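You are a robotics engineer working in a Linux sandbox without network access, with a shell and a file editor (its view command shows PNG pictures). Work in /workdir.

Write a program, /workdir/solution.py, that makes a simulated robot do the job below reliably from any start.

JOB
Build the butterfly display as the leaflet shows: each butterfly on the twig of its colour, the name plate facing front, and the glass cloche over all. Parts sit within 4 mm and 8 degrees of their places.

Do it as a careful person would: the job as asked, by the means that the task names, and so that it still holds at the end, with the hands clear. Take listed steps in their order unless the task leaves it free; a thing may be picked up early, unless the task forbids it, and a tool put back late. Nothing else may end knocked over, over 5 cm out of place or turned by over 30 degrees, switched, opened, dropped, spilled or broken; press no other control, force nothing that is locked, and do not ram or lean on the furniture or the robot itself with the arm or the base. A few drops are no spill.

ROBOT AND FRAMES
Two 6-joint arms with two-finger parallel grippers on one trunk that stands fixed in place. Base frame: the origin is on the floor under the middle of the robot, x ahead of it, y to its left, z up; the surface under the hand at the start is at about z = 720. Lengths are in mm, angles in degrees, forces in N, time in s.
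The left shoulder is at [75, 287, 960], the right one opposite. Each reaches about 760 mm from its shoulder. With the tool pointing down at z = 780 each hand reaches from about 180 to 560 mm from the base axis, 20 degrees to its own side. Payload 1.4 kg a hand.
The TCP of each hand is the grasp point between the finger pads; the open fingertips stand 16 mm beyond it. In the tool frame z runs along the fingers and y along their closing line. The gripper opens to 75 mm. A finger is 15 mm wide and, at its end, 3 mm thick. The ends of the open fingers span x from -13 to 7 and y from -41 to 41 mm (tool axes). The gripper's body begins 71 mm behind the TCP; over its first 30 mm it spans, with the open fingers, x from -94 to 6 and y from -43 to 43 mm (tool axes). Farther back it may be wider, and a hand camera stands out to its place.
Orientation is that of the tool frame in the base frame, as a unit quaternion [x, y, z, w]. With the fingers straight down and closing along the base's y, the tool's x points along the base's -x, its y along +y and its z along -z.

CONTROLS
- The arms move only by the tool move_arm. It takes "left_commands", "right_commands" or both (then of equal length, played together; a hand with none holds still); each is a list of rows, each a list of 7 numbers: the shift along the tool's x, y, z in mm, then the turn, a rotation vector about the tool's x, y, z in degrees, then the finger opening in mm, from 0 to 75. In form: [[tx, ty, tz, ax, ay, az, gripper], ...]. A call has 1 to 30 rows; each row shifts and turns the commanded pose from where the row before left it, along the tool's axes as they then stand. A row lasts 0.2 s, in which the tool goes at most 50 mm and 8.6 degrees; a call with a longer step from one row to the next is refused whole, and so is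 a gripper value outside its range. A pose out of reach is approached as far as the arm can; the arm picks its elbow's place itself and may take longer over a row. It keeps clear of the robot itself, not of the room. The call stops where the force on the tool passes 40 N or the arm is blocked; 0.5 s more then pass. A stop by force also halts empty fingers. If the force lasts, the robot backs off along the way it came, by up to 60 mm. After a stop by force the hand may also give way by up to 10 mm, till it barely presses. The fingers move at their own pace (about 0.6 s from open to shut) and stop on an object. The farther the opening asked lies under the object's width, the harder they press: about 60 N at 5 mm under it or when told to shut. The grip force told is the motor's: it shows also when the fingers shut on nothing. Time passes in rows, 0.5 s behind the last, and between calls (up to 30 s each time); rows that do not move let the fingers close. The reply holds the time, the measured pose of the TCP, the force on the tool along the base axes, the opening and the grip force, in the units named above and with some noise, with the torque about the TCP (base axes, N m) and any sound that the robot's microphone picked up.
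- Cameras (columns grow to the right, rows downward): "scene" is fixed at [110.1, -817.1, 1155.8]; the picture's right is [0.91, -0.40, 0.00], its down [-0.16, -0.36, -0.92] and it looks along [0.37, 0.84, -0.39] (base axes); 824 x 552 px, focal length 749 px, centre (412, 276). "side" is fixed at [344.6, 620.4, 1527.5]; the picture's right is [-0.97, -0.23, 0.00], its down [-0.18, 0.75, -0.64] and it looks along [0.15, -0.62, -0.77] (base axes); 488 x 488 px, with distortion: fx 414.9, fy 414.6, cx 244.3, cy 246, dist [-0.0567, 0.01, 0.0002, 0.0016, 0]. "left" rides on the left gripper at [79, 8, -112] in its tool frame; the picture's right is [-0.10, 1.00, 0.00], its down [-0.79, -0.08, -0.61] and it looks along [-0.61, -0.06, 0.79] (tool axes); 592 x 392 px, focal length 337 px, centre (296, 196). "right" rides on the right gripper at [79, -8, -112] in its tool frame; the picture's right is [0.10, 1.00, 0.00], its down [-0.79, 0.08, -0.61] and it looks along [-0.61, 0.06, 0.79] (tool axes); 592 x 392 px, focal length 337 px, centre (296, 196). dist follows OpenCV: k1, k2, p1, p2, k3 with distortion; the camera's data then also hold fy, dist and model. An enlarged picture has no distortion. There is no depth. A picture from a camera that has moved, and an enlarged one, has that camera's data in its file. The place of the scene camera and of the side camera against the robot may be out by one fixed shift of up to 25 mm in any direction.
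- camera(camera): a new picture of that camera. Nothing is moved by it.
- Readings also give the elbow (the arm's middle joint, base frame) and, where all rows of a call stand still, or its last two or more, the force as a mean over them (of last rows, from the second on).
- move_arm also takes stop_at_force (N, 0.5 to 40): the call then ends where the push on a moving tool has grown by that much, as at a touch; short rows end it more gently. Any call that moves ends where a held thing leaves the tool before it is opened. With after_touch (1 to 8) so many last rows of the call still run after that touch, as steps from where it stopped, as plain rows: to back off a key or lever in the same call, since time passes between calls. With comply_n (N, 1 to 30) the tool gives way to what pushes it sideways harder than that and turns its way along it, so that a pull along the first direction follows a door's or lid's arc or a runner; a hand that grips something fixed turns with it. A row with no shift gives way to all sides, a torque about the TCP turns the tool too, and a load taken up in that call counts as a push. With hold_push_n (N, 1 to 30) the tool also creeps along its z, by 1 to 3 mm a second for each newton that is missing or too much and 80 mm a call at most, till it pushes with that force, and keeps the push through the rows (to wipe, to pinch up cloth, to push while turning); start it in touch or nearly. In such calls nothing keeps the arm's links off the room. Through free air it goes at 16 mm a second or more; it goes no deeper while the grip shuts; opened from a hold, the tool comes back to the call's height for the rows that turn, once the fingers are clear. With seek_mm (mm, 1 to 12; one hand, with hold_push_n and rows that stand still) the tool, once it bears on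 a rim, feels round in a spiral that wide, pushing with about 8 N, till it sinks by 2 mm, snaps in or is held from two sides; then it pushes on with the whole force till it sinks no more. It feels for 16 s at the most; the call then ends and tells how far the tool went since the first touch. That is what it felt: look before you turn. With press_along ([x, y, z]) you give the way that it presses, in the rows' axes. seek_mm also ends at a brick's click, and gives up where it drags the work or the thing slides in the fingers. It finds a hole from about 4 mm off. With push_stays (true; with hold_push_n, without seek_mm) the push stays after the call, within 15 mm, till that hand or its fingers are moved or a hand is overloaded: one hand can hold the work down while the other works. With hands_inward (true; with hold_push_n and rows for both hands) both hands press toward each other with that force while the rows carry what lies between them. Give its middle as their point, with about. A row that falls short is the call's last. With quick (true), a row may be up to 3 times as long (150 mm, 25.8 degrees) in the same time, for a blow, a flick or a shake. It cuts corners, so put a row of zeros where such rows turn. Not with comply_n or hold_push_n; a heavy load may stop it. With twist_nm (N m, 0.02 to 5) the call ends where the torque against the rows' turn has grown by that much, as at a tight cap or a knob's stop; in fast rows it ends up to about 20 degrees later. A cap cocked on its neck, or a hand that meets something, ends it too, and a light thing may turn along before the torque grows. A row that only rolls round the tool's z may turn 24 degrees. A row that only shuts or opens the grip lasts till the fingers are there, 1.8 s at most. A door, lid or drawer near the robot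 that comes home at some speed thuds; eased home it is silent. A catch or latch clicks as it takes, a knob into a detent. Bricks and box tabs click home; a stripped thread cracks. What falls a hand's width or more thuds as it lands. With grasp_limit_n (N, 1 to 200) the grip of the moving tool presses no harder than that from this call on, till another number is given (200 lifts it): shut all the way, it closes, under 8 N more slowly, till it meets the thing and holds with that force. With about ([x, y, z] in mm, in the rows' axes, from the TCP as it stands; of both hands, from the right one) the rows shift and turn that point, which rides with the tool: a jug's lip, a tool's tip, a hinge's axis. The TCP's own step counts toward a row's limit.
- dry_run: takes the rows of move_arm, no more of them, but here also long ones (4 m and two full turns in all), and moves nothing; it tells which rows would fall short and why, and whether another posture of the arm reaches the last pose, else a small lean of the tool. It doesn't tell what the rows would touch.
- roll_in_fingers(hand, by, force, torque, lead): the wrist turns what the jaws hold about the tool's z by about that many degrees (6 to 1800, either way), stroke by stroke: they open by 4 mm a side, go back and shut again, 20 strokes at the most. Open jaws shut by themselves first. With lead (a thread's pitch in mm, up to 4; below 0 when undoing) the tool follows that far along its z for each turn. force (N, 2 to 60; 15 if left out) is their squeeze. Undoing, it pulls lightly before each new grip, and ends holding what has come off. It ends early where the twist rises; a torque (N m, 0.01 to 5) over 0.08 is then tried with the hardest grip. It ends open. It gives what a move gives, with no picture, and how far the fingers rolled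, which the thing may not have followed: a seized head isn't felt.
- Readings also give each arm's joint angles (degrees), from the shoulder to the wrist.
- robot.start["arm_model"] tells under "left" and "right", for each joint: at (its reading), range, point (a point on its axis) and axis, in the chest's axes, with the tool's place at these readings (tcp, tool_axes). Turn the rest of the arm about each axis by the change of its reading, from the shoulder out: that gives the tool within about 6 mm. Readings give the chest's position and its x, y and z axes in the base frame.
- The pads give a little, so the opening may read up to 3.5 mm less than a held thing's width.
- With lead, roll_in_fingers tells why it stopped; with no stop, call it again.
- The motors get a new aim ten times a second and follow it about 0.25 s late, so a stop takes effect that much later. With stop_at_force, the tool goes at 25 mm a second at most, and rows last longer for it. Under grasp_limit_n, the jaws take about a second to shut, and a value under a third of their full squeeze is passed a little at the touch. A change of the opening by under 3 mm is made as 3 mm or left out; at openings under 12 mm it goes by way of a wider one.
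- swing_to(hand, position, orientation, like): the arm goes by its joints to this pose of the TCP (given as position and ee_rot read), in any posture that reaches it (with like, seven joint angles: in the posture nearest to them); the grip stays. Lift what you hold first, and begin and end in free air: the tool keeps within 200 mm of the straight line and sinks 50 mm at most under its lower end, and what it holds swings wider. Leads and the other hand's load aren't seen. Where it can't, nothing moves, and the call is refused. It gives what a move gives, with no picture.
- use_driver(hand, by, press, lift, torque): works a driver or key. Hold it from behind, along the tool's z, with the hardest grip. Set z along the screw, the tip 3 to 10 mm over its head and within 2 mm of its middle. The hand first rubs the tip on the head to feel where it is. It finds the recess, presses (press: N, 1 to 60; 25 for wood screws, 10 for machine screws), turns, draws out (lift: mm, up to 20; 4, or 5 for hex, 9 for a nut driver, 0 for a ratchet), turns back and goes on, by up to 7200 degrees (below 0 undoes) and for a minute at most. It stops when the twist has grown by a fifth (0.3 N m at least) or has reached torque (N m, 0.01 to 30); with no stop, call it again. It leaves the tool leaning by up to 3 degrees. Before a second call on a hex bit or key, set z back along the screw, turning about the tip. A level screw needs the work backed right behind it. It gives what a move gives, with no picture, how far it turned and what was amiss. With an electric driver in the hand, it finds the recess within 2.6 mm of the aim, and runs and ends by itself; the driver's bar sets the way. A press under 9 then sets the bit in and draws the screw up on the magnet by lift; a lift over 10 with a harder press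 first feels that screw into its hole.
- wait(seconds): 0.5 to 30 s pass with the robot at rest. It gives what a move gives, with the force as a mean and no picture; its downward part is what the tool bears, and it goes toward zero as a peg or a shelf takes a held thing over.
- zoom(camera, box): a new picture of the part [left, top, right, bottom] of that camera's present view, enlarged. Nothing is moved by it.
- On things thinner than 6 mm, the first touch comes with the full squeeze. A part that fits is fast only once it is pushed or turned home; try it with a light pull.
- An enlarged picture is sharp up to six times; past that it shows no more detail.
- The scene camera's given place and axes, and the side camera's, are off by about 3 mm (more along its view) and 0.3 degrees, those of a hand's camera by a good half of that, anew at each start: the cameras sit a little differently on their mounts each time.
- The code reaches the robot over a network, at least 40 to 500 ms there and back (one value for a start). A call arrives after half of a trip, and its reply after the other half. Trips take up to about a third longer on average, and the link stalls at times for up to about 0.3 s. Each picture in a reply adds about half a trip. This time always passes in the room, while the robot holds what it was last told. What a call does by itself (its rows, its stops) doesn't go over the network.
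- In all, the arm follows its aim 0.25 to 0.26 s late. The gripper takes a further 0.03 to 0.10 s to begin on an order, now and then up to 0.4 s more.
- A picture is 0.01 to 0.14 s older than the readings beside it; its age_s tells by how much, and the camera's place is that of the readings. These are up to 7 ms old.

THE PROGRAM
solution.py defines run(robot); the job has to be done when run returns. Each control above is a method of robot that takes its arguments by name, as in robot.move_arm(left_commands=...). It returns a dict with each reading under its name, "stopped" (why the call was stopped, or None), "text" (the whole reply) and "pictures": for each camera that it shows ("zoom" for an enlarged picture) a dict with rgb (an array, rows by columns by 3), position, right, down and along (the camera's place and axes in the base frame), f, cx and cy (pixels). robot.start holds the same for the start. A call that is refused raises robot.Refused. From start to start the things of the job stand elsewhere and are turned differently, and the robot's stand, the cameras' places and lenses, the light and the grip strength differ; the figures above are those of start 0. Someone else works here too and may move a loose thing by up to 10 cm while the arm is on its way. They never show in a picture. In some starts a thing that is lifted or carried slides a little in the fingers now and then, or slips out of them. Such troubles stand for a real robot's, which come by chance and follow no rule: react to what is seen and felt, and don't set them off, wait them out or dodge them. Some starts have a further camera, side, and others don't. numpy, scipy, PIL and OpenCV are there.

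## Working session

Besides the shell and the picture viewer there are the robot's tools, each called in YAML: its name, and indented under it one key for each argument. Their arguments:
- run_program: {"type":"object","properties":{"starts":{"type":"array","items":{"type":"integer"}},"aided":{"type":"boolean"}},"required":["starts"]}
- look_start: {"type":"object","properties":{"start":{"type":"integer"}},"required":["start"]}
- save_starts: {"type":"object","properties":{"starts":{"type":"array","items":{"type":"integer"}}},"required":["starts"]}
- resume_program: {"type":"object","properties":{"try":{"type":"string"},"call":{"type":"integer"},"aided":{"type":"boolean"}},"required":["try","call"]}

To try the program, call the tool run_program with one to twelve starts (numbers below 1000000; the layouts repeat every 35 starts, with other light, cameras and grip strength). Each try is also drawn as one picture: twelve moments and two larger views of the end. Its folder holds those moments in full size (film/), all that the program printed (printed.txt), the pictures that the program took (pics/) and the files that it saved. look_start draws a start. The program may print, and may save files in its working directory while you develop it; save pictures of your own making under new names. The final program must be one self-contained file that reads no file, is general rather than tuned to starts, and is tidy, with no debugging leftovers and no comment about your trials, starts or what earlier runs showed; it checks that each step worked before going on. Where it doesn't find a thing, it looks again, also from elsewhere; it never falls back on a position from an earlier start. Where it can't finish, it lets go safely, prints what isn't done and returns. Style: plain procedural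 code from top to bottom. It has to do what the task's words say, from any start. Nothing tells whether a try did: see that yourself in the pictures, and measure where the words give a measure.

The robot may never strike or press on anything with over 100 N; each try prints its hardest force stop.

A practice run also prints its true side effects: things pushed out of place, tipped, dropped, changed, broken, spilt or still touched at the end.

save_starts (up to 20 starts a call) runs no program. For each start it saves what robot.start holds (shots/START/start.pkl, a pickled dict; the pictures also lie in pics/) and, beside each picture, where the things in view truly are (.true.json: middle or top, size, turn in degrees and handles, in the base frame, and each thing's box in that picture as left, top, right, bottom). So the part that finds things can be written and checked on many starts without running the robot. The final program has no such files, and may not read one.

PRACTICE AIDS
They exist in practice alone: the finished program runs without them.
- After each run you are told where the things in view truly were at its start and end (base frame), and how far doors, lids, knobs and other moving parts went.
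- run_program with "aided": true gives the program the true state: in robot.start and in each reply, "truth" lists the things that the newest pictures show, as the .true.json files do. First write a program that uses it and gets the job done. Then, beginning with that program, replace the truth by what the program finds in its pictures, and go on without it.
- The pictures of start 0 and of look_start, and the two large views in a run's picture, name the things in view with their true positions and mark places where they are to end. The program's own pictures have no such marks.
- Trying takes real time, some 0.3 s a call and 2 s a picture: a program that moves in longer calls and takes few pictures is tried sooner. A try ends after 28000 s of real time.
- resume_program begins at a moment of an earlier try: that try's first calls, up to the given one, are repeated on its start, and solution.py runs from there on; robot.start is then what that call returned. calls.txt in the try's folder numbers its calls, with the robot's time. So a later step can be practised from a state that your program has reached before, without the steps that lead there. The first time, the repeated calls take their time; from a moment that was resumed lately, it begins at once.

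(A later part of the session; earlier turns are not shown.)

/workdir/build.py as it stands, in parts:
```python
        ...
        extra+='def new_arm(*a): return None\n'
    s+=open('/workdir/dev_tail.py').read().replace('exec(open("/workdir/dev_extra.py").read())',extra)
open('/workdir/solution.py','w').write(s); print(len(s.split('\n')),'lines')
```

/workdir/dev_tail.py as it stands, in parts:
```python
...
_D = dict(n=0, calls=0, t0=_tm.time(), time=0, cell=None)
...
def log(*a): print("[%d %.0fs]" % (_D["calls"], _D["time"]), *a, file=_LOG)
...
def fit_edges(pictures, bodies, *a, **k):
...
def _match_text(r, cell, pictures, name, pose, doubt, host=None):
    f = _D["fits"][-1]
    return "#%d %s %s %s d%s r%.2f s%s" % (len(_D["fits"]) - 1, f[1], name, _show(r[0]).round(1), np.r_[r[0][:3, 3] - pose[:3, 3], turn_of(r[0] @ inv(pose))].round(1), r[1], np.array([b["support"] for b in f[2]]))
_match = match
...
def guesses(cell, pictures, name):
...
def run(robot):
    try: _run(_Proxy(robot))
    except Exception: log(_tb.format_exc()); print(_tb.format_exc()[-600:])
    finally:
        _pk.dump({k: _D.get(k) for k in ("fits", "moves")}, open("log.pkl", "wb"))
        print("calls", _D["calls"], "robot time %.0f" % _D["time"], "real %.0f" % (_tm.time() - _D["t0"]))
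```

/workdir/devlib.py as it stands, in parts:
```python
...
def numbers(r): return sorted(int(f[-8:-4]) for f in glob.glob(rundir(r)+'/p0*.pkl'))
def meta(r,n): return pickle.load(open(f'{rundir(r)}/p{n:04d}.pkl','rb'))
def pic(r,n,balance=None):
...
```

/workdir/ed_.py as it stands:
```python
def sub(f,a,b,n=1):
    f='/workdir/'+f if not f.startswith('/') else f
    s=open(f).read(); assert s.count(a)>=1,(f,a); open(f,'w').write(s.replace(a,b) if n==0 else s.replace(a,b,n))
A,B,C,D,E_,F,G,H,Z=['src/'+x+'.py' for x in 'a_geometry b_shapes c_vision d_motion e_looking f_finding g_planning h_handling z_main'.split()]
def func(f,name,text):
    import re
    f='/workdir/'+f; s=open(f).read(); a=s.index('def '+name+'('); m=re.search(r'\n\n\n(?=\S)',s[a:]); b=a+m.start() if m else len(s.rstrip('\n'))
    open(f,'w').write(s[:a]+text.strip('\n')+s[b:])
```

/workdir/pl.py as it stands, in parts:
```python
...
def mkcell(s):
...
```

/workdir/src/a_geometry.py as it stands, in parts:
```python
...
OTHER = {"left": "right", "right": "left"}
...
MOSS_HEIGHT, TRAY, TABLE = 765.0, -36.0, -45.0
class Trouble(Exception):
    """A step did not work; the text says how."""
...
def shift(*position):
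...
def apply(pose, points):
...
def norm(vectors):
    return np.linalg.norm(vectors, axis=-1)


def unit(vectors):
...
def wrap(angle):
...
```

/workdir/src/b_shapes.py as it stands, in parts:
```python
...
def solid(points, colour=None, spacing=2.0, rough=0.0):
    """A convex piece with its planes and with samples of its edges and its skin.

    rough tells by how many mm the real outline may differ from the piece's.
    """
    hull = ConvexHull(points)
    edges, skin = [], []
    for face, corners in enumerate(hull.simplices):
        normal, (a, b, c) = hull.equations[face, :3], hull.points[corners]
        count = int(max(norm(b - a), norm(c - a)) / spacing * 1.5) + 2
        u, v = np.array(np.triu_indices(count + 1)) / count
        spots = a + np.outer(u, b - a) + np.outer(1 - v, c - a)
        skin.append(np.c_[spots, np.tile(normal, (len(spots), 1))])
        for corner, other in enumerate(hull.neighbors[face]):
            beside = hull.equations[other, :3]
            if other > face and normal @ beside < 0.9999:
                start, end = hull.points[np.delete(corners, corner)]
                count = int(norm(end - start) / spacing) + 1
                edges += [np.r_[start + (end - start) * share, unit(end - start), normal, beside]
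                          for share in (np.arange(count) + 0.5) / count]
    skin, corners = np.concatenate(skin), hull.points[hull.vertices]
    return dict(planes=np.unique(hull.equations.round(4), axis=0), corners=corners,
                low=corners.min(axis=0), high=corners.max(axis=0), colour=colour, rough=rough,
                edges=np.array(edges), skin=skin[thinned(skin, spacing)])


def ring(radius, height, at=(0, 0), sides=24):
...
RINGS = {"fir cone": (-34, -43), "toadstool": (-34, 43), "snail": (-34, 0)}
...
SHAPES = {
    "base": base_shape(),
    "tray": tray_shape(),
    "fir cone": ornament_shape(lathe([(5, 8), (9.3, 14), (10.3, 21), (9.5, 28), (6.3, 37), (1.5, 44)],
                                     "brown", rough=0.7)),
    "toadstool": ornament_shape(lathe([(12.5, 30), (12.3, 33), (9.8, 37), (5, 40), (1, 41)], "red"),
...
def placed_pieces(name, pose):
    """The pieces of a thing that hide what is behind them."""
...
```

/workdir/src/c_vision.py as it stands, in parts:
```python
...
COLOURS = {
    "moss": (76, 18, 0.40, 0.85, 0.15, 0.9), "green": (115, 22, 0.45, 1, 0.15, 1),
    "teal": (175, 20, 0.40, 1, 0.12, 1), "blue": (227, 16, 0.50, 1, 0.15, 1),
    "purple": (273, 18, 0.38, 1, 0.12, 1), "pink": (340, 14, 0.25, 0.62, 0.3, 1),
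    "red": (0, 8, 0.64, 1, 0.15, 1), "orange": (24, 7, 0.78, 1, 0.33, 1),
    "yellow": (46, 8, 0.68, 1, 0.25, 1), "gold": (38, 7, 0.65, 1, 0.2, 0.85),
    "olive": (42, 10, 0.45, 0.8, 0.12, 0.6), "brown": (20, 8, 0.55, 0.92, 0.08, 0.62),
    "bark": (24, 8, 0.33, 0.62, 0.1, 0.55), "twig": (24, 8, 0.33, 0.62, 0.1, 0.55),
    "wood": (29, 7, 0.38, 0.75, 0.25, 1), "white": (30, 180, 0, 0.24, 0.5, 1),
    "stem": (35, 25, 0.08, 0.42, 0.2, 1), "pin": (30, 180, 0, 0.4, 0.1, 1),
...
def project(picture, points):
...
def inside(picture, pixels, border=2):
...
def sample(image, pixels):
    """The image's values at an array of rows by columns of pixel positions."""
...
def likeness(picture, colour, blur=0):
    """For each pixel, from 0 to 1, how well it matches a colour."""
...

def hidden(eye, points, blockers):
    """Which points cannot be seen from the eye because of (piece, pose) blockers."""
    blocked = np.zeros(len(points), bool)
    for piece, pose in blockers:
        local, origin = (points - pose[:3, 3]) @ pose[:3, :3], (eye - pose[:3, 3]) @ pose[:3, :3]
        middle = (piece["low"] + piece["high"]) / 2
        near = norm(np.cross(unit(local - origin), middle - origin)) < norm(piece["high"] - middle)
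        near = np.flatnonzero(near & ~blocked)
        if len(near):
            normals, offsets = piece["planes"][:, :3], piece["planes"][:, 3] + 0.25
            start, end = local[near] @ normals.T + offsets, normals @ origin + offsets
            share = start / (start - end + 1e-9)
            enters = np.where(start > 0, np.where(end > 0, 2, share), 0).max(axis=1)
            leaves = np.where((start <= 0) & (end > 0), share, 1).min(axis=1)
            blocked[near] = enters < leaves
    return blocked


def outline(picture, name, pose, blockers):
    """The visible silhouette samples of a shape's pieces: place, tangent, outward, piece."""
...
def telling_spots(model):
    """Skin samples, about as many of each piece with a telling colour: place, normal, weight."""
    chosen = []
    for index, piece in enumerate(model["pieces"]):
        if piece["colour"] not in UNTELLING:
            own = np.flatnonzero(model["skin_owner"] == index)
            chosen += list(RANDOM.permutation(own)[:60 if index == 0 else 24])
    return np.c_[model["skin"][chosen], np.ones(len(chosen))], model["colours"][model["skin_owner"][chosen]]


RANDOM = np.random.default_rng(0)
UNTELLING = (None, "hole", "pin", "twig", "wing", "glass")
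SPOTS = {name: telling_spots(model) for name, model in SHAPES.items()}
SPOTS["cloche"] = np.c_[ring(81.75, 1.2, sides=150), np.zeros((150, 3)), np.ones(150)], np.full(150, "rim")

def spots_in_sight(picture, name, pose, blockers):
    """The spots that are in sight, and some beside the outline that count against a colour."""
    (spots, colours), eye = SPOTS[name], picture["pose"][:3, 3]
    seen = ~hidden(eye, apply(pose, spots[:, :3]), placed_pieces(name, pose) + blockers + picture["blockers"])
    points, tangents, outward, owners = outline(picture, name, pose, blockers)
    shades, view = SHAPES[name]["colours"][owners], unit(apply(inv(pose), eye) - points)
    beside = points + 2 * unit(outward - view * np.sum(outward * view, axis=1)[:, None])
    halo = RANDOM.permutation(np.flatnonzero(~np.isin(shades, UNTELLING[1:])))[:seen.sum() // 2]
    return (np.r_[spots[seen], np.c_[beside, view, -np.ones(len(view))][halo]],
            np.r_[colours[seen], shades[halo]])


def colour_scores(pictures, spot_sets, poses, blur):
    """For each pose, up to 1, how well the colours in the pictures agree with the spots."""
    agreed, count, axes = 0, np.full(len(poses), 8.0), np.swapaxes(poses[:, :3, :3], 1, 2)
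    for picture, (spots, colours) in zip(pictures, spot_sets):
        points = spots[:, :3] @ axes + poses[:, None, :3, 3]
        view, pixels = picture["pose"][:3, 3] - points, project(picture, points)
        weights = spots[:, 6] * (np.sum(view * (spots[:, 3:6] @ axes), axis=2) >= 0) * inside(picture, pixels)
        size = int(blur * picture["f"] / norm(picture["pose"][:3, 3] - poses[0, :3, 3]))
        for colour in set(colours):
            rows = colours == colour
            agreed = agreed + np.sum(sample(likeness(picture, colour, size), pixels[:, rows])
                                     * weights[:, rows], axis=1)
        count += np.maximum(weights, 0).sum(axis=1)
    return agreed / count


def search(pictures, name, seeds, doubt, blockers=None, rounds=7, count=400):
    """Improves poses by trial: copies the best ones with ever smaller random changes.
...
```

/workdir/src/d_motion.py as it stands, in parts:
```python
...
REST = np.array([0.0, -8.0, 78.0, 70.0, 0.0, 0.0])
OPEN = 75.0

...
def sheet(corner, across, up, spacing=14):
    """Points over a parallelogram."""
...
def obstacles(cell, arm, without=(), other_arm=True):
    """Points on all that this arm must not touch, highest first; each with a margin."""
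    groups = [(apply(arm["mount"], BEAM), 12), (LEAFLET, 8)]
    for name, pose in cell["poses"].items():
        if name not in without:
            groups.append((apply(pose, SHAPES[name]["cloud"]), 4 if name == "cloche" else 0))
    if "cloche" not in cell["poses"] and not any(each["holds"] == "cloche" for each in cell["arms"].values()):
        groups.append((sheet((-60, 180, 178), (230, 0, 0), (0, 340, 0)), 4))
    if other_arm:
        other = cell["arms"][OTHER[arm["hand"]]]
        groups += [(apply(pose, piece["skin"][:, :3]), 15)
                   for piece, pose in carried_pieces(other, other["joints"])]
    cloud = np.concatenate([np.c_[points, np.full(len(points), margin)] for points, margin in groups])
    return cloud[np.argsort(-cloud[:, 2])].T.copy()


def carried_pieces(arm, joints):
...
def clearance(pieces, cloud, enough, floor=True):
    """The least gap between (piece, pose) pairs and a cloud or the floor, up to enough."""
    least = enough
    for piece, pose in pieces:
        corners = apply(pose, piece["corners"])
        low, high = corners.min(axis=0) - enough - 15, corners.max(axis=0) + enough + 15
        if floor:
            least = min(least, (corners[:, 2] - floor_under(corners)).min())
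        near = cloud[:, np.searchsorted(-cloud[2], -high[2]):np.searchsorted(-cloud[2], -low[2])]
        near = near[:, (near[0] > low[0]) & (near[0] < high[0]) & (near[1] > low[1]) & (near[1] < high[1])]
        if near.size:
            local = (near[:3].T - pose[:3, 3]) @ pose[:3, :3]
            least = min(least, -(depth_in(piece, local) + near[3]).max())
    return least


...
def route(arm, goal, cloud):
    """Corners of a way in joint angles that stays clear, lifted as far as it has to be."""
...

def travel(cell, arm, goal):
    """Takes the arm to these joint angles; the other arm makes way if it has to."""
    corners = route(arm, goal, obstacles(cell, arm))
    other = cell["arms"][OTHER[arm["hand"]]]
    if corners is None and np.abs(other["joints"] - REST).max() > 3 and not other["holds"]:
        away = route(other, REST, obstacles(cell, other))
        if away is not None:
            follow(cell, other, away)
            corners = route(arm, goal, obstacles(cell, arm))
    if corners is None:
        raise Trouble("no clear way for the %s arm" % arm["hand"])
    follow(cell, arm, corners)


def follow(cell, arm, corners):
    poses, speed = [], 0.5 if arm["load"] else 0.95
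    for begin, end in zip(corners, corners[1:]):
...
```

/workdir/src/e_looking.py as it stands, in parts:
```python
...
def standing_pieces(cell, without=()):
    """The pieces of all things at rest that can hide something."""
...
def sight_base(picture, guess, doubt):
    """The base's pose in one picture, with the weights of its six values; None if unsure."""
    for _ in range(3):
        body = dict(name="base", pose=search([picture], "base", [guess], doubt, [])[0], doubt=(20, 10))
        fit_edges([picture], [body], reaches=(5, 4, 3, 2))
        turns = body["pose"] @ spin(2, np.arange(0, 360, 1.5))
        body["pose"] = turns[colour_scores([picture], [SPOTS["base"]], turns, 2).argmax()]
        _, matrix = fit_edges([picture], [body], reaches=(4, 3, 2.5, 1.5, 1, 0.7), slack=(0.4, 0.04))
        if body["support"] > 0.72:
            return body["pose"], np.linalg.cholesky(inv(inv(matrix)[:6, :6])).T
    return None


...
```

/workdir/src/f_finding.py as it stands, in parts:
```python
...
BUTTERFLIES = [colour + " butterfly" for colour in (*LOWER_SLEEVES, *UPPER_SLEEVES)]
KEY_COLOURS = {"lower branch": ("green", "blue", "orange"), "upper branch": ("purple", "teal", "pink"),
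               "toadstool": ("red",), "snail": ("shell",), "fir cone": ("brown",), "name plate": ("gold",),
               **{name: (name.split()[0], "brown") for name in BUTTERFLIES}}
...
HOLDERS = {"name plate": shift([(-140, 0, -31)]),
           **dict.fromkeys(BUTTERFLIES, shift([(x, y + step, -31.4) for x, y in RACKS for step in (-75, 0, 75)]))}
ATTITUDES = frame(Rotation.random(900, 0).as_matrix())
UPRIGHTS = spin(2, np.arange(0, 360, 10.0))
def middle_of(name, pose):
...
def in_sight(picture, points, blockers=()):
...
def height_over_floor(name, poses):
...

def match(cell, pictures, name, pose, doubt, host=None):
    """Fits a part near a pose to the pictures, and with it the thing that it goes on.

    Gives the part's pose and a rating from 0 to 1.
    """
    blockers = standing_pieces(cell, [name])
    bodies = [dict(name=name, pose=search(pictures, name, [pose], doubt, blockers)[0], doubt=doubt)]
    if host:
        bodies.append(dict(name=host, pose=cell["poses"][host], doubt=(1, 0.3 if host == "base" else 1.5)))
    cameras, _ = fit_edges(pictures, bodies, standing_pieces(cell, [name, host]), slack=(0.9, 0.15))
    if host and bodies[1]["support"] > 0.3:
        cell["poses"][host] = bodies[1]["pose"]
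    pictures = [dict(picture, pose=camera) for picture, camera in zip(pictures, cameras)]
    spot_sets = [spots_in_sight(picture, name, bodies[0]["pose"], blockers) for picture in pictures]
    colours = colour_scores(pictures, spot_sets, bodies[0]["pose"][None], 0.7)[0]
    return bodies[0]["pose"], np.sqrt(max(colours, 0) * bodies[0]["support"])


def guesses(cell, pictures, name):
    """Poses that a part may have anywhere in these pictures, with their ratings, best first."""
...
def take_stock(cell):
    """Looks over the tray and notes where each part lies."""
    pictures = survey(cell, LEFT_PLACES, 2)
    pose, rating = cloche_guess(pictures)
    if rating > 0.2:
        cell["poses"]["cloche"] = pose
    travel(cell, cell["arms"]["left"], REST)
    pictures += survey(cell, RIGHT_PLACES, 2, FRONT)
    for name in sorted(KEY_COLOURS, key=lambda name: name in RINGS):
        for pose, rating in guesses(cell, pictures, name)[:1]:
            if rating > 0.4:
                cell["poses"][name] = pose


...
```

View /workdir/v/a.png

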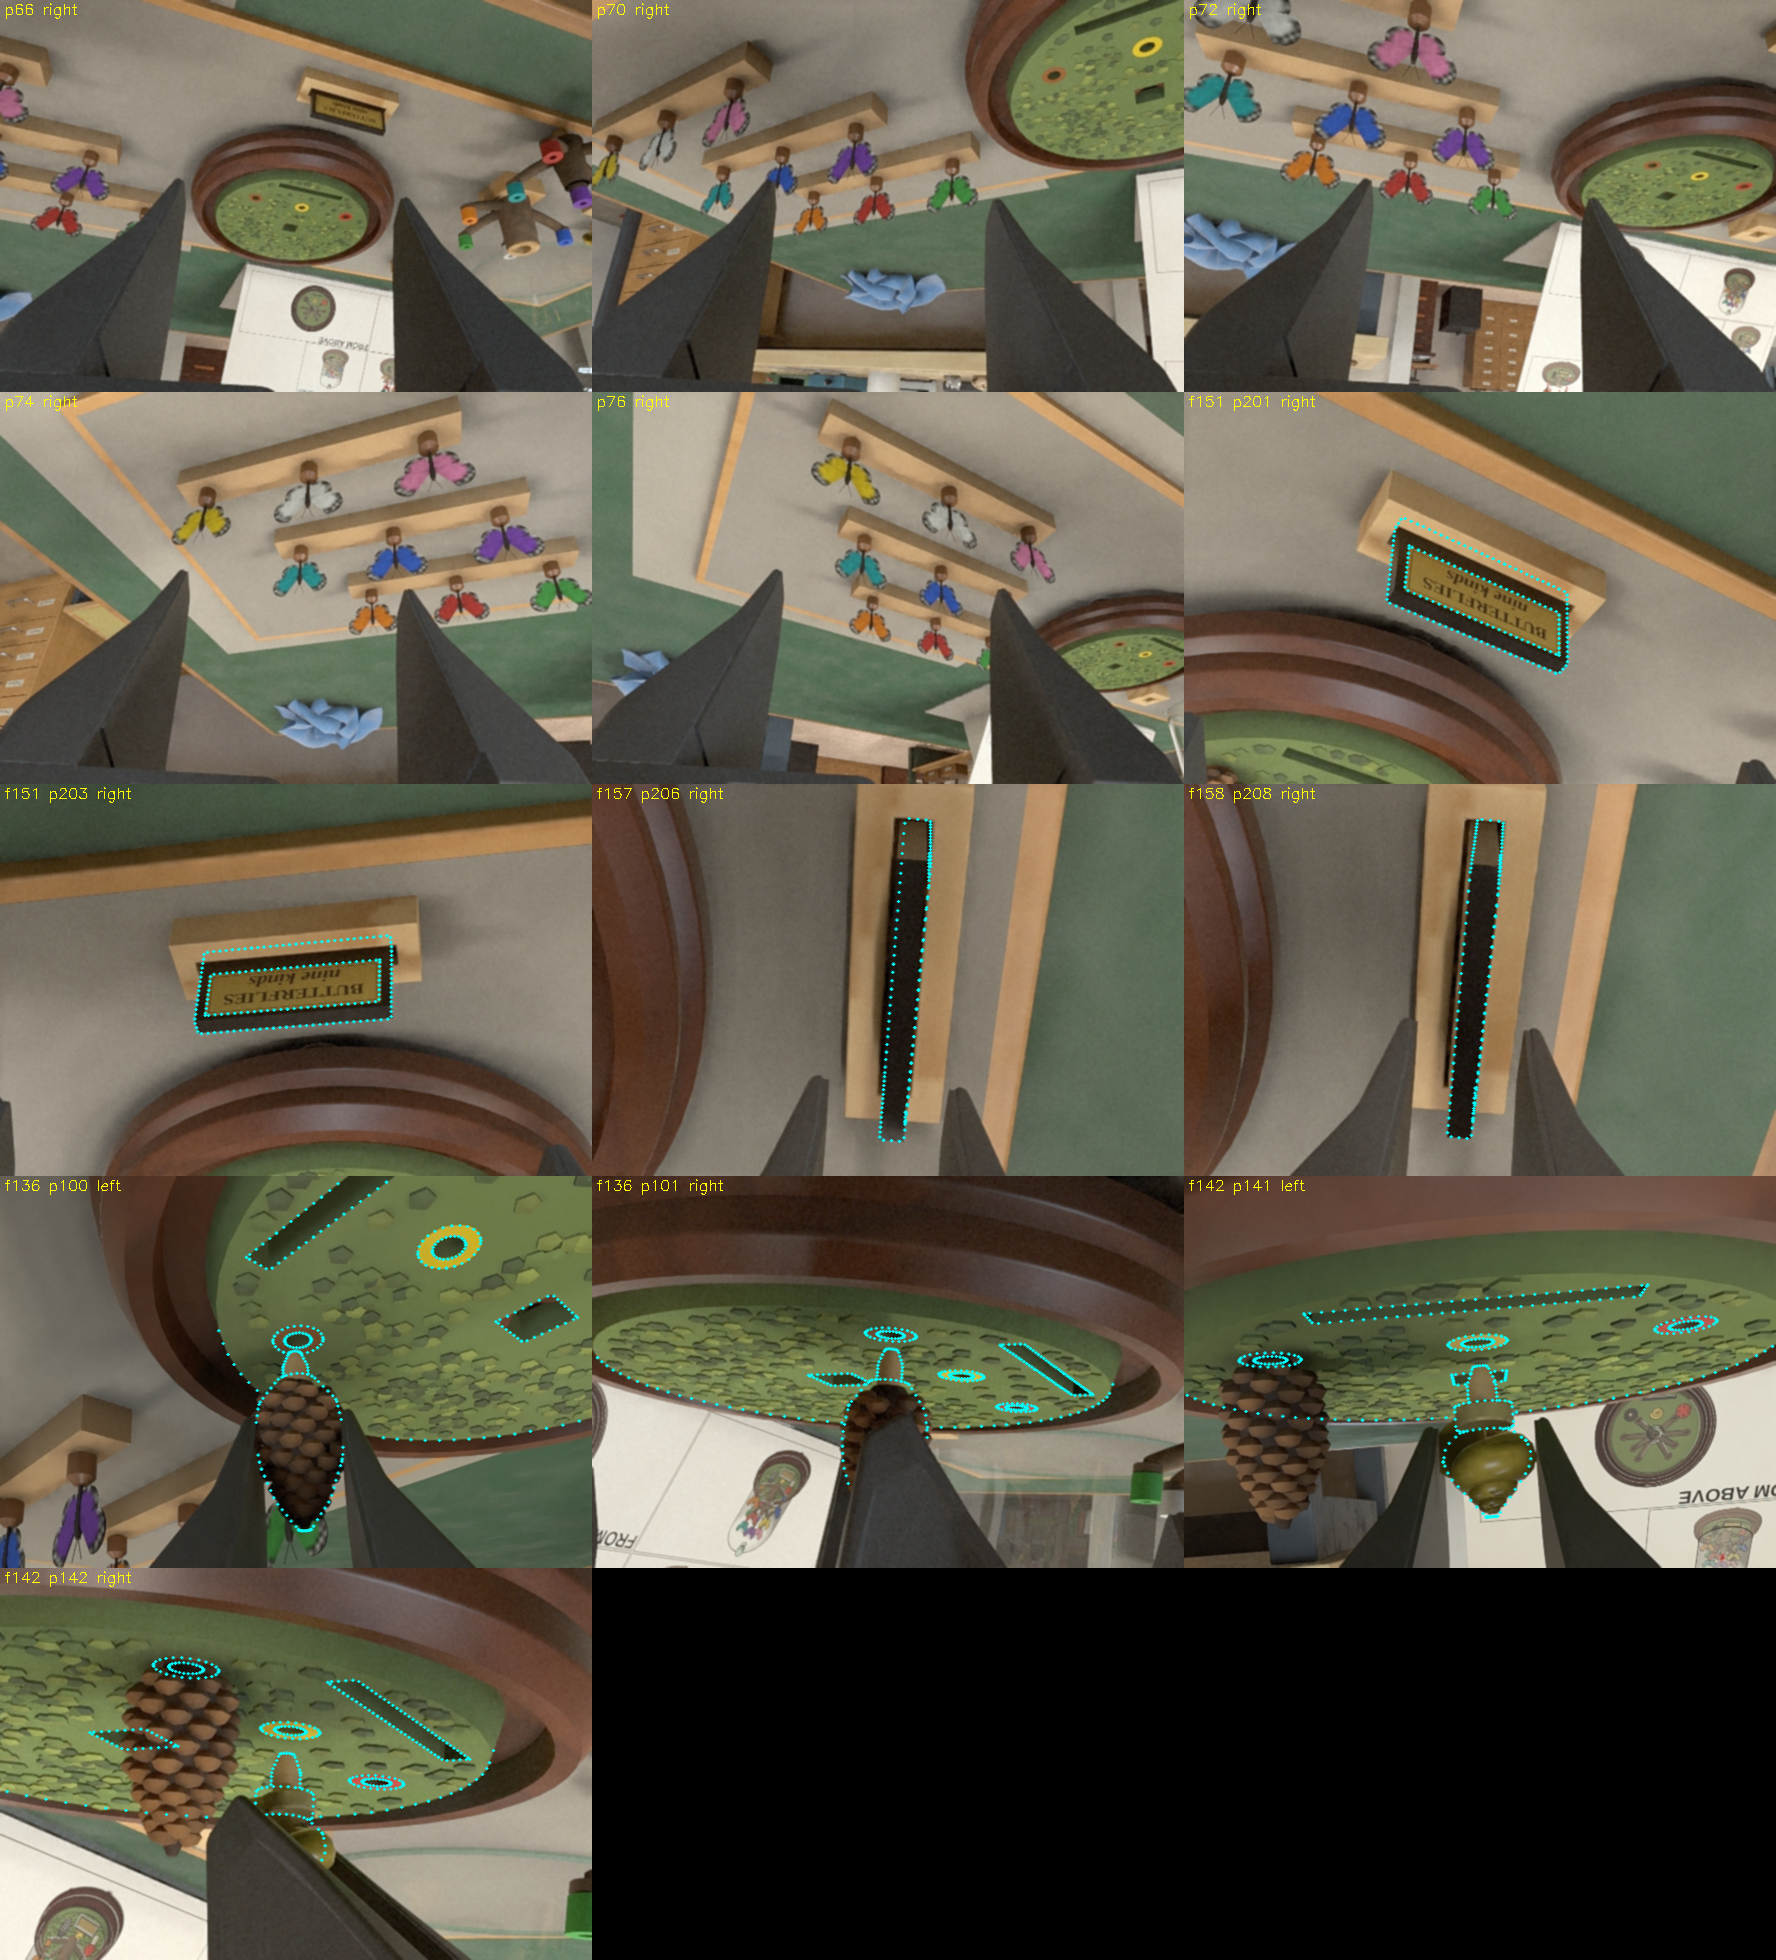

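```bash
cd /workdir && cat > col.py <<'E'
from devlib import *
from collections import defaultdict
def stats(items):
    S=defaultdict(list)
    for p,name,pose,blk in items:
        m=SHAPES[name]; X=m['skin']; own=m['colours'][m['skin_owner']]; eye=p['pose'][:3,3]
        W=apply(pose,X[:,:3]); ok=(np.sum(unit(eye-W)*(X[:,3:]@pose[:3,:3].T),1)>.45)&in_sight(p,W,placed_pieces(name,pose)+blk)
        if ok.sum()==0: continue
        hsv=cv2.cvtColor(sample(p['rgb'],project(p,W[ok])[None]),cv2.COLOR_RGB2HSV)[0]
        for c in set(own[ok]):
            if c in COLOURS and (own[ok]==c).sum()>5: S[c,name if c in('brown','wood','black') and 'butt' not in name else 'bf' if 'butt' in name else ''].append(np.median(np.c_[wrap(hsv[:,0]-COLOURS[c][0])+COLOURS[c][0],hsv[:,1:]][own[ok]==c],0))
    for k in sorted(S):
        v=np.array(S[k]); q=np.percentile(v,[3,50,97],axis=0); print(k[0],k[1],len(v),'H %.0f %.0f %.0f  S %.2f %.2f %.2f  V %.2f %.2f %.2f'%tuple(q.T.ravel()),COLOURS[k[0]])
if __name__=='__main__':
    from pl import mkcell
    P=mkcell(0)[0]['poses']; it=[]
    for n in (66,68,70,72,74,76):
        p=pic((14,0),n)
        for name in BUTTERFLIES: it.append((p,name,P[name],[]))
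        pts=sheet((-130,-420,TRAY),(240,0,0),(0,300,0),40); pts=pts[in_sight(p,pts)]
        print(np.median(cv2.cvtColor(sample(p['rgb'],project(p,pts)[None]),cv2.COLOR_RGB2HSV)[0],0))
    stats(it)
E
python3 col.py
```

```text
[36.7   0.2   0.45]
[35.89  0.21  0.47]
[34.96  0.21  0.44]
[35.84  0.2   0.54]
[36.13  0.21  0.57]
[36.53  0.21  0.55]
black bf 41 H -113 23 137  S 0.21 0.50 0.86  V 0.13 0.21 0.35 (30, 180, 0, 1, 0, 0.2)
blue bf 4 H 225 225 225  S 0.73 0.75 0.76  V 0.43 0.49 0.53 (227, 16, 0.5, 1, 0.15, 1)
brown bf 43 H 25 26 27  S 0.54 0.63 0.69  V 0.20 0.33 0.38 (20, 8, 0.55, 0.92, 0.08, 0.62)
green bf 5 H 115 117 117  S 0.55 0.58 0.60  V 0.39 0.42 0.44 (115, 22, 0.45, 1, 0.15, 1)
orange bf 5 H 26 26 26  S 0.80 0.83 0.84  V 0.56 0.60 0.64 (24, 7, 0.78, 1, 0.33, 1)
pin bf 43 H -15 31 32  S 0.43 0.49 0.51  V 0.35 0.52 0.64 (30, 180, 0, 0.4, 0.1, 1)
pink bf 5 H 336 338 338  S 0.46 0.47 0.48  V 0.46 0.54 0.61 (340, 14, 0.25, 0.62, 0.3, 1)
purple bf 5 H 269 269 271  S 0.60 0.63 0.64  V 0.38 0.41 0.47 (273, 18, 0.38, 1, 0.12, 1)
red bf 6 H 4 4 5  S 0.74 0.76 0.78  V 0.45 0.48 0.52 (0, 8, 0.64, 1, 0.15, 1)
teal bf 4 H 178 178 178  S 0.69 0.74 0.75  V 0.36 0.39 0.42 (175, 20, 0.4, 1, 0.12, 1)
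white bf 3 H 51 55 58  S 0.07 0.08 0.09  V 0.53 0.55 0.60 (30, 180, 0, 0.24, 0.5, 1)
wing bf 44 H -114 29 132  S 0.15 0.25 0.41  V 0.27 0.35 0.43 (30, 180, 0, 0.45, 0, 0.5)
yellow bf 2 H 49 49 49  S 0.85 0.86 0.86  V 0.56 0.57 0.58 (46, 8, 0.68, 1, 0.25, 1)
```

```bash
cd /workdir && python3 - <<'E'
import sys; sys.path.insert(0,'/workdir')
from ed_ import *
sub(C,'"white": (30, 180, 0, 0.24, 0.5, 1)','"white": (30, 180, 0, 0.12, 0.35, 1)')
sub(C,'"brown": (20, 8, 0.55, 0.92, 0.08, 0.62)','"brown": (22, 8, 0.53, 0.92, 0.08, 0.52)')
sub(C,'''        weights = spots[:, 6] * (np.sum(view * (spots[:, 3:6] @ axes), axis=2) >= 0) * inside(picture, pixels)
''','''        facing = np.clip(3 * np.sum(unit(view) * (spots[:, 3:6] @ axes), axis=2), 0, 1)
        weights = spots[:, 6] * facing * inside(picture, pixels)
''')
sub(C,'''np.c_[ring(81.75, 1.2, sides=150), np.zeros((150, 3)), np.ones(150)]''','''np.c_[ring(81.75, 0.5, sides=150), np.tile((0, 0, 1, 1), (150, 1))]''')
sub(C,'''    halo = RANDOM.permutation(np.flatnonzero(~np.isin(shades, UNTELLING[1:])))[:seen.sum() // 2]''','''    halo = RANDOM.permutation(np.flatnonzero(~np.isin(shades, UNTELLING[1:])))[:seen.sum() // 3]''')
sub(C,'''[:60 if index == 0 else 24])''','''[:100 if index == 0 else 30])''')
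sub(D,'''groups += [(apply(pose, piece["skin"][:, :3]), 15)''','''groups += [(apply(pose, piece["skin"][:, :3]), ARMS_APART)''')
sub(D,'''OPEN = 75.0''','''OPEN, ARMS_APART = 75.0, 30.0''')
sub(D,'''corners.min(axis=0) - enough - 15, corners.max(axis=0) + enough + 15''','''corners.min(axis=0) - enough - ARMS_APART, corners.max(axis=0) + enough + ARMS_APART''')
func(D,'travel','''
def travel(cell, arm, goal):
    """Takes the arm to these joint angles; the other arm makes way if it has to."""
    other, pieces = cell["arms"][OTHER[arm["hand"]]], carried_pieces(arm, goal)
    cloud = obstacles(cell, arm)
    crowded = clearance(pieces, cloud[:, cloud[3] == ARMS_APART], 30, False) < 30
    corners = None if crowded else route(arm, goal, cloud)
    if corners is None and not other["holds"]:
        away = route(other, REST, obstacles(cell, other))
        if away is not None:
            follow(cell, other, away)
            corners = route(arm, goal, obstacles(cell, arm))
    if corners is None:
        raise Trouble("no clear way for the %s arm" % arm["hand"])
    follow(cell, arm, corners)
''')
sub('dev_tail.py','''" "'''[:0]+'''r%.2f s%s"''','''r%.2f s%s"''')
E
cat > t.py <<'E'
from devlib import *
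r=(14,0); P=[pic(r,n) for n in numbers(r) if 46<n<=76]
cell=dict(poses=dict(base=np.eye(4),tray=np.eye(4)))
for name in sorted(KEY_COLOURS, key=lambda name: name in RINGS):
    t=time.time(); G=guesses(cell,P,name); print(name,np.array([g[1] for g in G]),middle_of(name,G[0][0]).round(),'%.1fs'%(time.time()-t))
    if G[0][1]>.5: cell['poses'][name]=G[0][0]
p=pic(r,208); cell['poses'].pop('name plate'); print(match(cell,[p],'name plate',shift(-141,0,-32),(1.5,2))[1])
E
python3 t.py
```

```text
lower branch [0.85 0.84 0.83 0.83 0.83 0.83] [-70. 190.  -1.] 7.0s
upper branch [0.86 0.84 0.84 0.83 0.83 0.83] [-162.  176.   -2.] 6.5s
name plate [0.81 0.7  0.56 0.55 0.53 0.19] [-140.   -0.  -17.] 1.9s
green butterfly [0.74 0.74 0.64 0.6  0.45 0.44] [  55. -140.   -4.] 5.7s
white butterfly [0.81 0.61 0.44 0.4  0.39 0.36] [ -95. -305.   -3.] 5.5s
orange butterfly [0.69 0.63 0.44 0.41 0.38 0.36] [ -20. -336.   -5.] 5.1s
blue butterfly [0.7  0.7  0.7  0.7  0.42 0.4 ] [ -20. -260.   -4.] 5.2s
purple butterfly [0.74 0.73 0.73 0.72 0.43 0.4 ] [ -20. -185.   -3.] 5.4s
teal butterfly [0.77 0.77 0.76 0.43 0.43 0.39] [ -20. -335.   -4.] 5.5s
pink butterfly [0.84 0.84 0.84 0.42 0.4  0.38] [ -95. -230.   -3.] 5.5s
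red butterfly [0.64 0.42 0.42 0.41 0.38 0.37] [  55. -215.   -4.] 5.6s
yellow butterfly [0.72 0.72 0.72 0.45 0.42 0.41] [ -95. -381.   -3.] 5.9s
toadstool [0.58 0.45 0.44 0.43 0.4  0.36] [-140.  441.  -15.] 3.1s
snail [0.82 0.82 0.54 0.52 0.47 0.  ] [-64. 316. -21.] 2.5s
fir cone [0.9  0.79 0.67 0.62 0.53 0.49] [-152.  333.  -13.] 2.7s
0.19673304211282833
```

```bash
cd /workdir && python3 - <<'E'
import sys; sys.path.insert(0,'/workdir')
from ed_ import *
func(C,'colour_scores','''
def colour_tallies(pictures, spot_sets, poses, blur):
    """For each colour and pose, how many spots agree with the pictures and how many are seen."""
    tallies, axes = {}, np.swapaxes(poses[:, :3, :3], 1, 2)
    for picture, (spots, colours) in zip(pictures, spot_sets):
        points = spots[:, :3] @ axes + poses[:, None, :3, 3]
        view, pixels = picture["pose"][:3, 3] - points, project(picture, points)
        facing = np.clip(3 * np.sum(unit(view) * (spots[:, 3:6] @ axes), axis=2), 0, 1)
        weights = spots[:, 6] * facing * inside(picture, pixels)
        size = int(blur * picture["f"] / norm(picture["pose"][:3, 3] - poses[0, :3, 3]))
        for colour in set(colours):
            rows = colours == colour
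            agreed = sample(likeness(picture, colour, size), pixels[:, rows]) * weights[:, rows]
            tallies[colour] = tallies.get(colour, 0) + np.array([agreed, np.maximum(weights[:, rows], 0)]).sum(axis=2)
    return tallies


def colour_scores(pictures, spot_sets, poses, blur):
    """For each pose, up to 1, how well the colours in the pictures agree with the spots."""
    agreed, seen = sum(colour_tallies(pictures, spot_sets, poses, blur).values(), np.zeros((2, len(poses))))
    return agreed / (seen + 8)
''')
sub(C,'''[:100 if index == 0 else 30])''','''[:50 if len(model["pieces"]) > 10 else 100])''')
sub(F,'''    spot_sets = [spots_in_sight(picture, name, bodies[0]["pose"], blockers) for picture in pictures]
    colours = colour_scores(pictures, spot_sets, bodies[0]["pose"][None], 0.7)[0]
    return bodies[0]["pose"], np.sqrt(max(colours, 0) * bodies[0]["support"])
''','''    pose = bodies[0]["pose"]
    spot_sets = [spots_in_sight(picture, name, pose, blockers) for picture in pictures]
    tallies = colour_tallies(pictures, spot_sets, pose[None], 0.5)
    shares = [(max(agreed[0], 0) + 2) / (seen[0] + 4) for colour, (agreed, seen) in tallies.items()
              if colour != "black"] or [0.5]
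    return pose, np.sqrt(np.exp(np.mean(np.log(shares))) * bodies[0]["support"])
''')
func(F,'guesses','''
def follow_leads(cell, pictures, name, leads):
    """The poses that (point, seed poses) leads come to, with their ratings, best first."""
    found = []
    for point, seeds in leads:
        views = [picture for picture in pictures if in_sight(picture, point[None])[0]]
        views = sorted(views, key=lambda view: norm(view["pose"][:3, 3] - point))[:4]
        heights = height_over_floor(name, seeds)
        seeds = seeds[(heights > -8) & ((heights < 20) | (norm(point[:2]) < 110))]
        if len(seeds) and views:
            doubt = (2, 8) if len(seeds) > 1 else (1, 2)
            found.append((*search(views, name, seeds, doubt, rounds=5, count=160), views))
    found = sorted(found, key=lambda guess: -guess[1])[:4]
    return sorted((match(cell, views, name, pose, (2, 6)) for pose, _, views in found), key=lambda guess: -guess[1])


def guesses(cell, pictures, name):
    """Poses that a part may have anywhere in these pictures, with their ratings, best first."""
    found = follow_leads(cell, pictures, name, [(middle_of(name, pose), pose[None]) for pose in HOLDERS.get(name, ())])
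    known = {other: pose for other, pose in cell["poses"].items() if other not in (name, "cloche")}
    for colour in KEY_COLOURS[name]:
        if found and found[0][1] > 0.68:
            break
        corners = np.concatenate([piece["corners"] for piece in SHAPES[name]["pieces"] if piece["colour"] == colour])
        key, size = (corners.min(axis=0) + corners.max(axis=0)) / 2, min(np.ptp(corners, axis=0).max(), 25)
        leads = [(point, shift(point) @ turns @ shift(-key))
                 for point in glimpses(pictures, colour, size, known) for turns in (UPRIGHTS, ATTITUDES)]
        found = sorted(found + follow_leads(cell, pictures, name, leads), key=lambda guess: -guess[1])
    return found
''')
E
cat >> t.py <<'E'
for n,name in ((208,'name plate'),):
    p=pic(r,n); pose=match(cell,[p],name,shift(-141,0,-32),(1.5,2))[0]
    print(colour_tallies([p],[spots_in_sight(p,name,pose,standing_pieces(cell))],pose[None],.5))
E
python3 t.py
```

```text
lower branch [0.77 0.75 0.18 0.15] [-70. 190.  -1.] 3.8s
upper branch [0.81 0.81 0.21 0.15] [-161.  175.   -2.] 3.5s
name plate [0.81] [-140.   -0.  -17.] 0.3s
green butterfly [0.73 0.21 0.2  0.18] [  55. -140.   -4.] 3.7s
white butterfly [0.81 0.26 0.21 0.2 ] [ -95. -306.   -3.] 3.6s
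orange butterfly [0.66 0.66 0.66 0.5  0.45 0.41 0.4  0.35 0.31 0.21 0.21 0.19] [  55. -290.   -4.] 11.3s
blue butterfly [0.71 0.22 0.2  0.18] [ -20. -260.   -4.] 3.8s
purple butterfly [0.72 0.25 0.21 0.18] [ -20. -185.   -3.] 3.4s
teal butterfly [0.74 0.3  0.22 0.2 ] [ -20. -335.   -4.] 3.4s
pink butterfly [0.81 0.29 0.22 0.2 ] [ -95. -230.   -3.] 3.0s
red butterfly [0.69 0.24 0.21 0.19] [  55. -215.   -4.] 3.4s
yellow butterfly [0.7  0.33 0.29 0.19] [ -95. -381.   -3.] 3.4s
toadstool [0.49 0.38 0.36 0.29] [  62. -231.   -8.] 2.9s
snail [0.85 0.85 0.54 0.44] [-64. 316. -22.] 2.8s
fir cone [0.82 0.7  0.64 0.58] [-152.  333.  -11.] 2.5s
0.254000254000381
{np.str_('black'): array([[4.39],
       [6.09]]), np.str_('gold'): array([[-1.29],
       [ 1.  ]])}
```

```bash
cd /workdir && python3 - <<'E'
import sys; sys.path.insert(0,'/workdir')
from ed_ import *
sub(C,'''[:50 if len(model["pieces"]) > 10 else 100])''','''[:25 if piece["colour"] in FAINT else 600 // len(model["pieces"]) ** 0.5 // 3])''')
sub(C,'''list(RANDOM.permutation(own)[:25 if piece["colour"] in FAINT else 600 // len(model["pieces"]) ** 0.5 // 3])''','''list(RANDOM.permutation(own)[:25 if piece["colour"] in FAINT else 50 if index else 100])''')
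sub(C,'''SPOTS = {name''','''FAINT = ("stem", "wood", "olive", "black")
SPOTS = {name''')
sub(C,'''25 if piece["colour"] in FAINT else 50 if index else 100''','''100 if index == 0 else 25 if piece["colour"] in FAINT else 50''')
func(F,'match','''
def match(cell, pictures, name, pose, doubt, host=None):
    """Fits a part near a pose to the pictures, and with it the thing that it goes on.

    Gives the part's pose and a rating from 0 to 1.
    """
    blockers, fits = standing_pieces(cell, [name]), []
    for start in (pose, search(pictures, name, [pose], doubt, blockers)[0]):
        bodies = [dict(name=name, pose=start, doubt=doubt)]
        if host:
            bodies.append(dict(name=host, pose=cell["poses"][host], doubt=(1, 0.3 if host == "base" else 1.5)))
        cameras, _ = fit_edges(pictures, bodies, standing_pieces(cell, [name, host]), slack=(0.9, 0.15))
        views = [dict(picture, pose=camera) for picture, camera in zip(pictures, cameras)]
        fits.append((rating_of(views, bodies[0], blockers), bodies))
    rating, bodies = max(fits, key=lambda fit: fit[0])
    if host and bodies[1]["support"] > 0.3:
        cell["poses"][host] = bodies[1]["pose"]
    return bodies[0]["pose"], rating
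''')
sub(F,'''def match(''','''def rating_of(pictures, body, blockers):
    """From 0 to 1, how well the pictures bear out a fitted body's outline and each of its colours."""
    spot_sets = [spots_in_sight(picture, body["name"], body["pose"], blockers) for picture in pictures]
    tallies = colour_tallies(pictures, spot_sets, body["pose"][None], 0.5)
    shares = [(max(agreed[0], 0) + 3) / (seen[0] + 5) for colour, (agreed, seen) in tallies.items()
              if colour not in FAINT] or [0.6]
    return np.sqrt(np.exp(np.mean(np.log(shares))) * body["support"])


def match(''')
sub('dev_tail.py','''    f = _D["fits"][-1]
    return "#%d %s %s %s d%s r%.2f s%s" % (len(_D["fits"]) - 1,''','''    k = len(_D["fits"]) - 1; k -= not np.allclose(_D["fits"][k][2][0]["pose"], r[0]); f = _D["fits"][k]
    return "#%d %s %s %s d%s r%.2f s%s" % (k,''')
sub('dev_tail.py','''log(_tb.format_exc()); print(_tb.format_exc()[-600:])''','''log(_tb.format_exc()); print(_tb.format_exc().strip().split("\\n")[-1])''')
sub(F,'''            if rating > 0.4:
                cell["poses"][name] = pose''','''            if rating > 0.55:
                cell["poses"][name] = pose''')
E
python3 t.py; cat > t2.py <<'E'
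import cProfile,pstats
from devlib import *
r=(14,0); P=[pic(r,n) for n in numbers(r) if 46<n<=76]
cell=dict(poses=meta(r,206)['poses'])
cProfile.run("guesses(cell,P,'teal butterfly');guesses(cell,P,'pink butterfly')",'/tmp/prof'); pstats.Stats('/tmp/prof').sort_stats('tottime').print_stats(8)
E
python3 t2.py | tail -14 | cut -c1-150
```

```text
lower branch [0.84 0.84 0.19 0.18] [-70. 190.  -1.] 4.7s
upper branch [0.86 0.85 0.18 0.17] [-161.  175.   -2.] 4.2s
name plate [0.81] [-140.   -0.  -17.] 0.4s
green butterfly [0.73 0.25 0.25 0.24] [  55. -140.   -4.] 3.7s
white butterfly [0.82 0.41 0.31 0.24] [ -95. -306.   -3.] 3.5s
orange butterfly [0.66 0.66 0.66 0.62 0.47 0.44 0.43 0.4  0.4  0.29 0.25 0.25] [  55. -290.   -4.] 11.7s
blue butterfly [0.71 0.3  0.24 0.24] [ -20. -260.   -4.] 3.5s
purple butterfly [0.73 0.3  0.25 0.24] [ -20. -185.   -3.] 2.8s
teal butterfly [0.74 0.37 0.26 0.25] [ -20. -335.   -4.] 2.9s
pink butterfly [0.82 0.4  0.31 0.26] [ -95. -230.   -3.] 2.8s
red butterfly [0.7  0.3  0.26 0.25] [  56. -215.   -4.] 3.0s
yellow butterfly [0.7  0.41 0.23 0.22] [ -95. -381.   -3.] 2.7s
toadstool [0.82 0.54 0.49 0.42] [-137.  443.  -17.] 2.1s
snail [0.87 0.87 0.64 0.6 ] [-63. 316. -22.] 2.0s
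fir cone [0.94 0.85 0.66 0.  ] [-152.  333.  -14.] 2.0s
0.6596320973215251
{np.str_('black'): array([[4.78],
       [6.02]]), np.str_('gold'): array([[-0.43],
       [ 1.  ]])}
   Ordered by: internal time
   List reduced from 176 to 8 due to restriction <8>

   ncalls  tottime  percall  cumtime  percall filename:lineno(function)
   209030    1.819    0.000    1.819    0.000 {method 'reduce' of 'numpy.ufunc' objects}
      572    1.041    0.002    4.866    0.009 /workdir/src/c_vision.py:70(hidden)
      188    0.846    0.005    3.406    0.018 /workdir/src/c_vision.py:224(colour_tallies)
     1740    0.598    0.000    0.598    0.000 /workdir/src/c_vision.py:29(project)
```

```bash
cd /workdir && python3 - <<'E'
import sys; sys.path.insert(0,'/workdir')
from ed_ import *
func(C,'hidden','''
def hidden(eye, points, blockers):
    """Which points cannot be seen from the eye because of (piece, pose) blockers."""
    blocked = np.zeros(len(points), bool)
    balls = np.array([pose @ piece["middle"] for piece, pose in blockers]).reshape(-1, 4)[:, :3] - eye
    sizes = np.array([piece["size"] for piece, _ in blockers])
    along = unit(points - eye) @ balls.T
    crossed = (norm(balls) ** 2 - along ** 2 < sizes ** 2) & (along - sizes < norm(points - eye)[:, None])
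    for index in np.flatnonzero(crossed.any(axis=0)):
        (piece, pose), near = blockers[index], np.flatnonzero(crossed[:, index] & ~blocked)
        normals = piece["planes"][:, :3] @ pose[:3, :3].T
        offsets = piece["planes"][:, 3] + 0.25 - normals @ pose[:3, 3]
        start, end = points[near] @ normals.T + offsets, normals @ eye + offsets
        share = start / (start - end + 1e-9)
        enters = np.where(start > 0, np.where(end > 0, 2, share), 0).max(axis=1)
        leaves = np.where((start <= 0) & (end > 0), share, 1).min(axis=1)
        blocked[near] = enters < leaves
    return blocked
''')
sub(B,'''                low=corners.min(axis=0), high=corners.max(axis=0), colour=colour, rough=rough,''','''                middle=np.r_[middle, 1], size=norm(corners - middle).max(), colour=colour, rough=rough,''')
sub(B,'''    return dict(planes=''','''    middle = (corners.min(axis=0) + corners.max(axis=0)) / 2
    return dict(planes=''')
sub(A,'''    return np.linalg.norm(vectors, axis=-1)''','''    return np.sqrt(np.einsum("...i,...i", vectors, vectors))''')
sub(C,'''np.sum(unit(view) * (spots[:, 3:6] @ axes), axis=2)''','''np.einsum("...i,...i", unit(view), spots[:, 3:6] @ axes)''')
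E
python3 t.py | head -16 | cut -c1-100; python3 build.py
```

```text
lower branch [0.84 0.84 0.19 0.18] [-70. 190.  -1.] 3.5s
upper branch [0.86 0.85 0.18 0.17] [-161.  175.   -2.] 3.0s
name plate [0.81] [-140.   -0.  -17.] 0.2s
green butterfly [0.73 0.25 0.25 0.24] [  55. -140.   -4.] 2.4s
white butterfly [0.82 0.41 0.31 0.24] [ -95. -306.   -3.] 2.3s
orange butterfly [0.66 0.66 0.66 0.62 0.47 0.44 0.43 0.4  0.4  0.29 0.25 0.25] [  55. -290.   -4.] 7
blue butterfly [0.71 0.3  0.24 0.24] [ -20. -260.   -4.] 2.3s
purple butterfly [0.73 0.3  0.25 0.24] [ -20. -185.   -3.] 2.3s
teal butterfly [0.74 0.37 0.26 0.25] [ -20. -335.   -4.] 2.3s
pink butterfly [0.82 0.4  0.31 0.26] [ -95. -230.   -3.] 2.2s
red butterfly [0.7  0.3  0.26 0.25] [  56. -215.   -4.] 2.4s
yellow butterfly [0.7  0.41 0.23 0.22] [ -95. -381.   -3.] 2.0s
toadstool [0.82 0.54 0.49 0.42] [-137.  443.  -17.] 1.4s
snail [0.87 0.87 0.64 0.6 ] [-63. 316. -22.] 1.5s
fir cone [0.94 0.85 0.66 0.  ] [-152.  333.  -14.] 1.2s
0.6596320973215251
1614 lines
```

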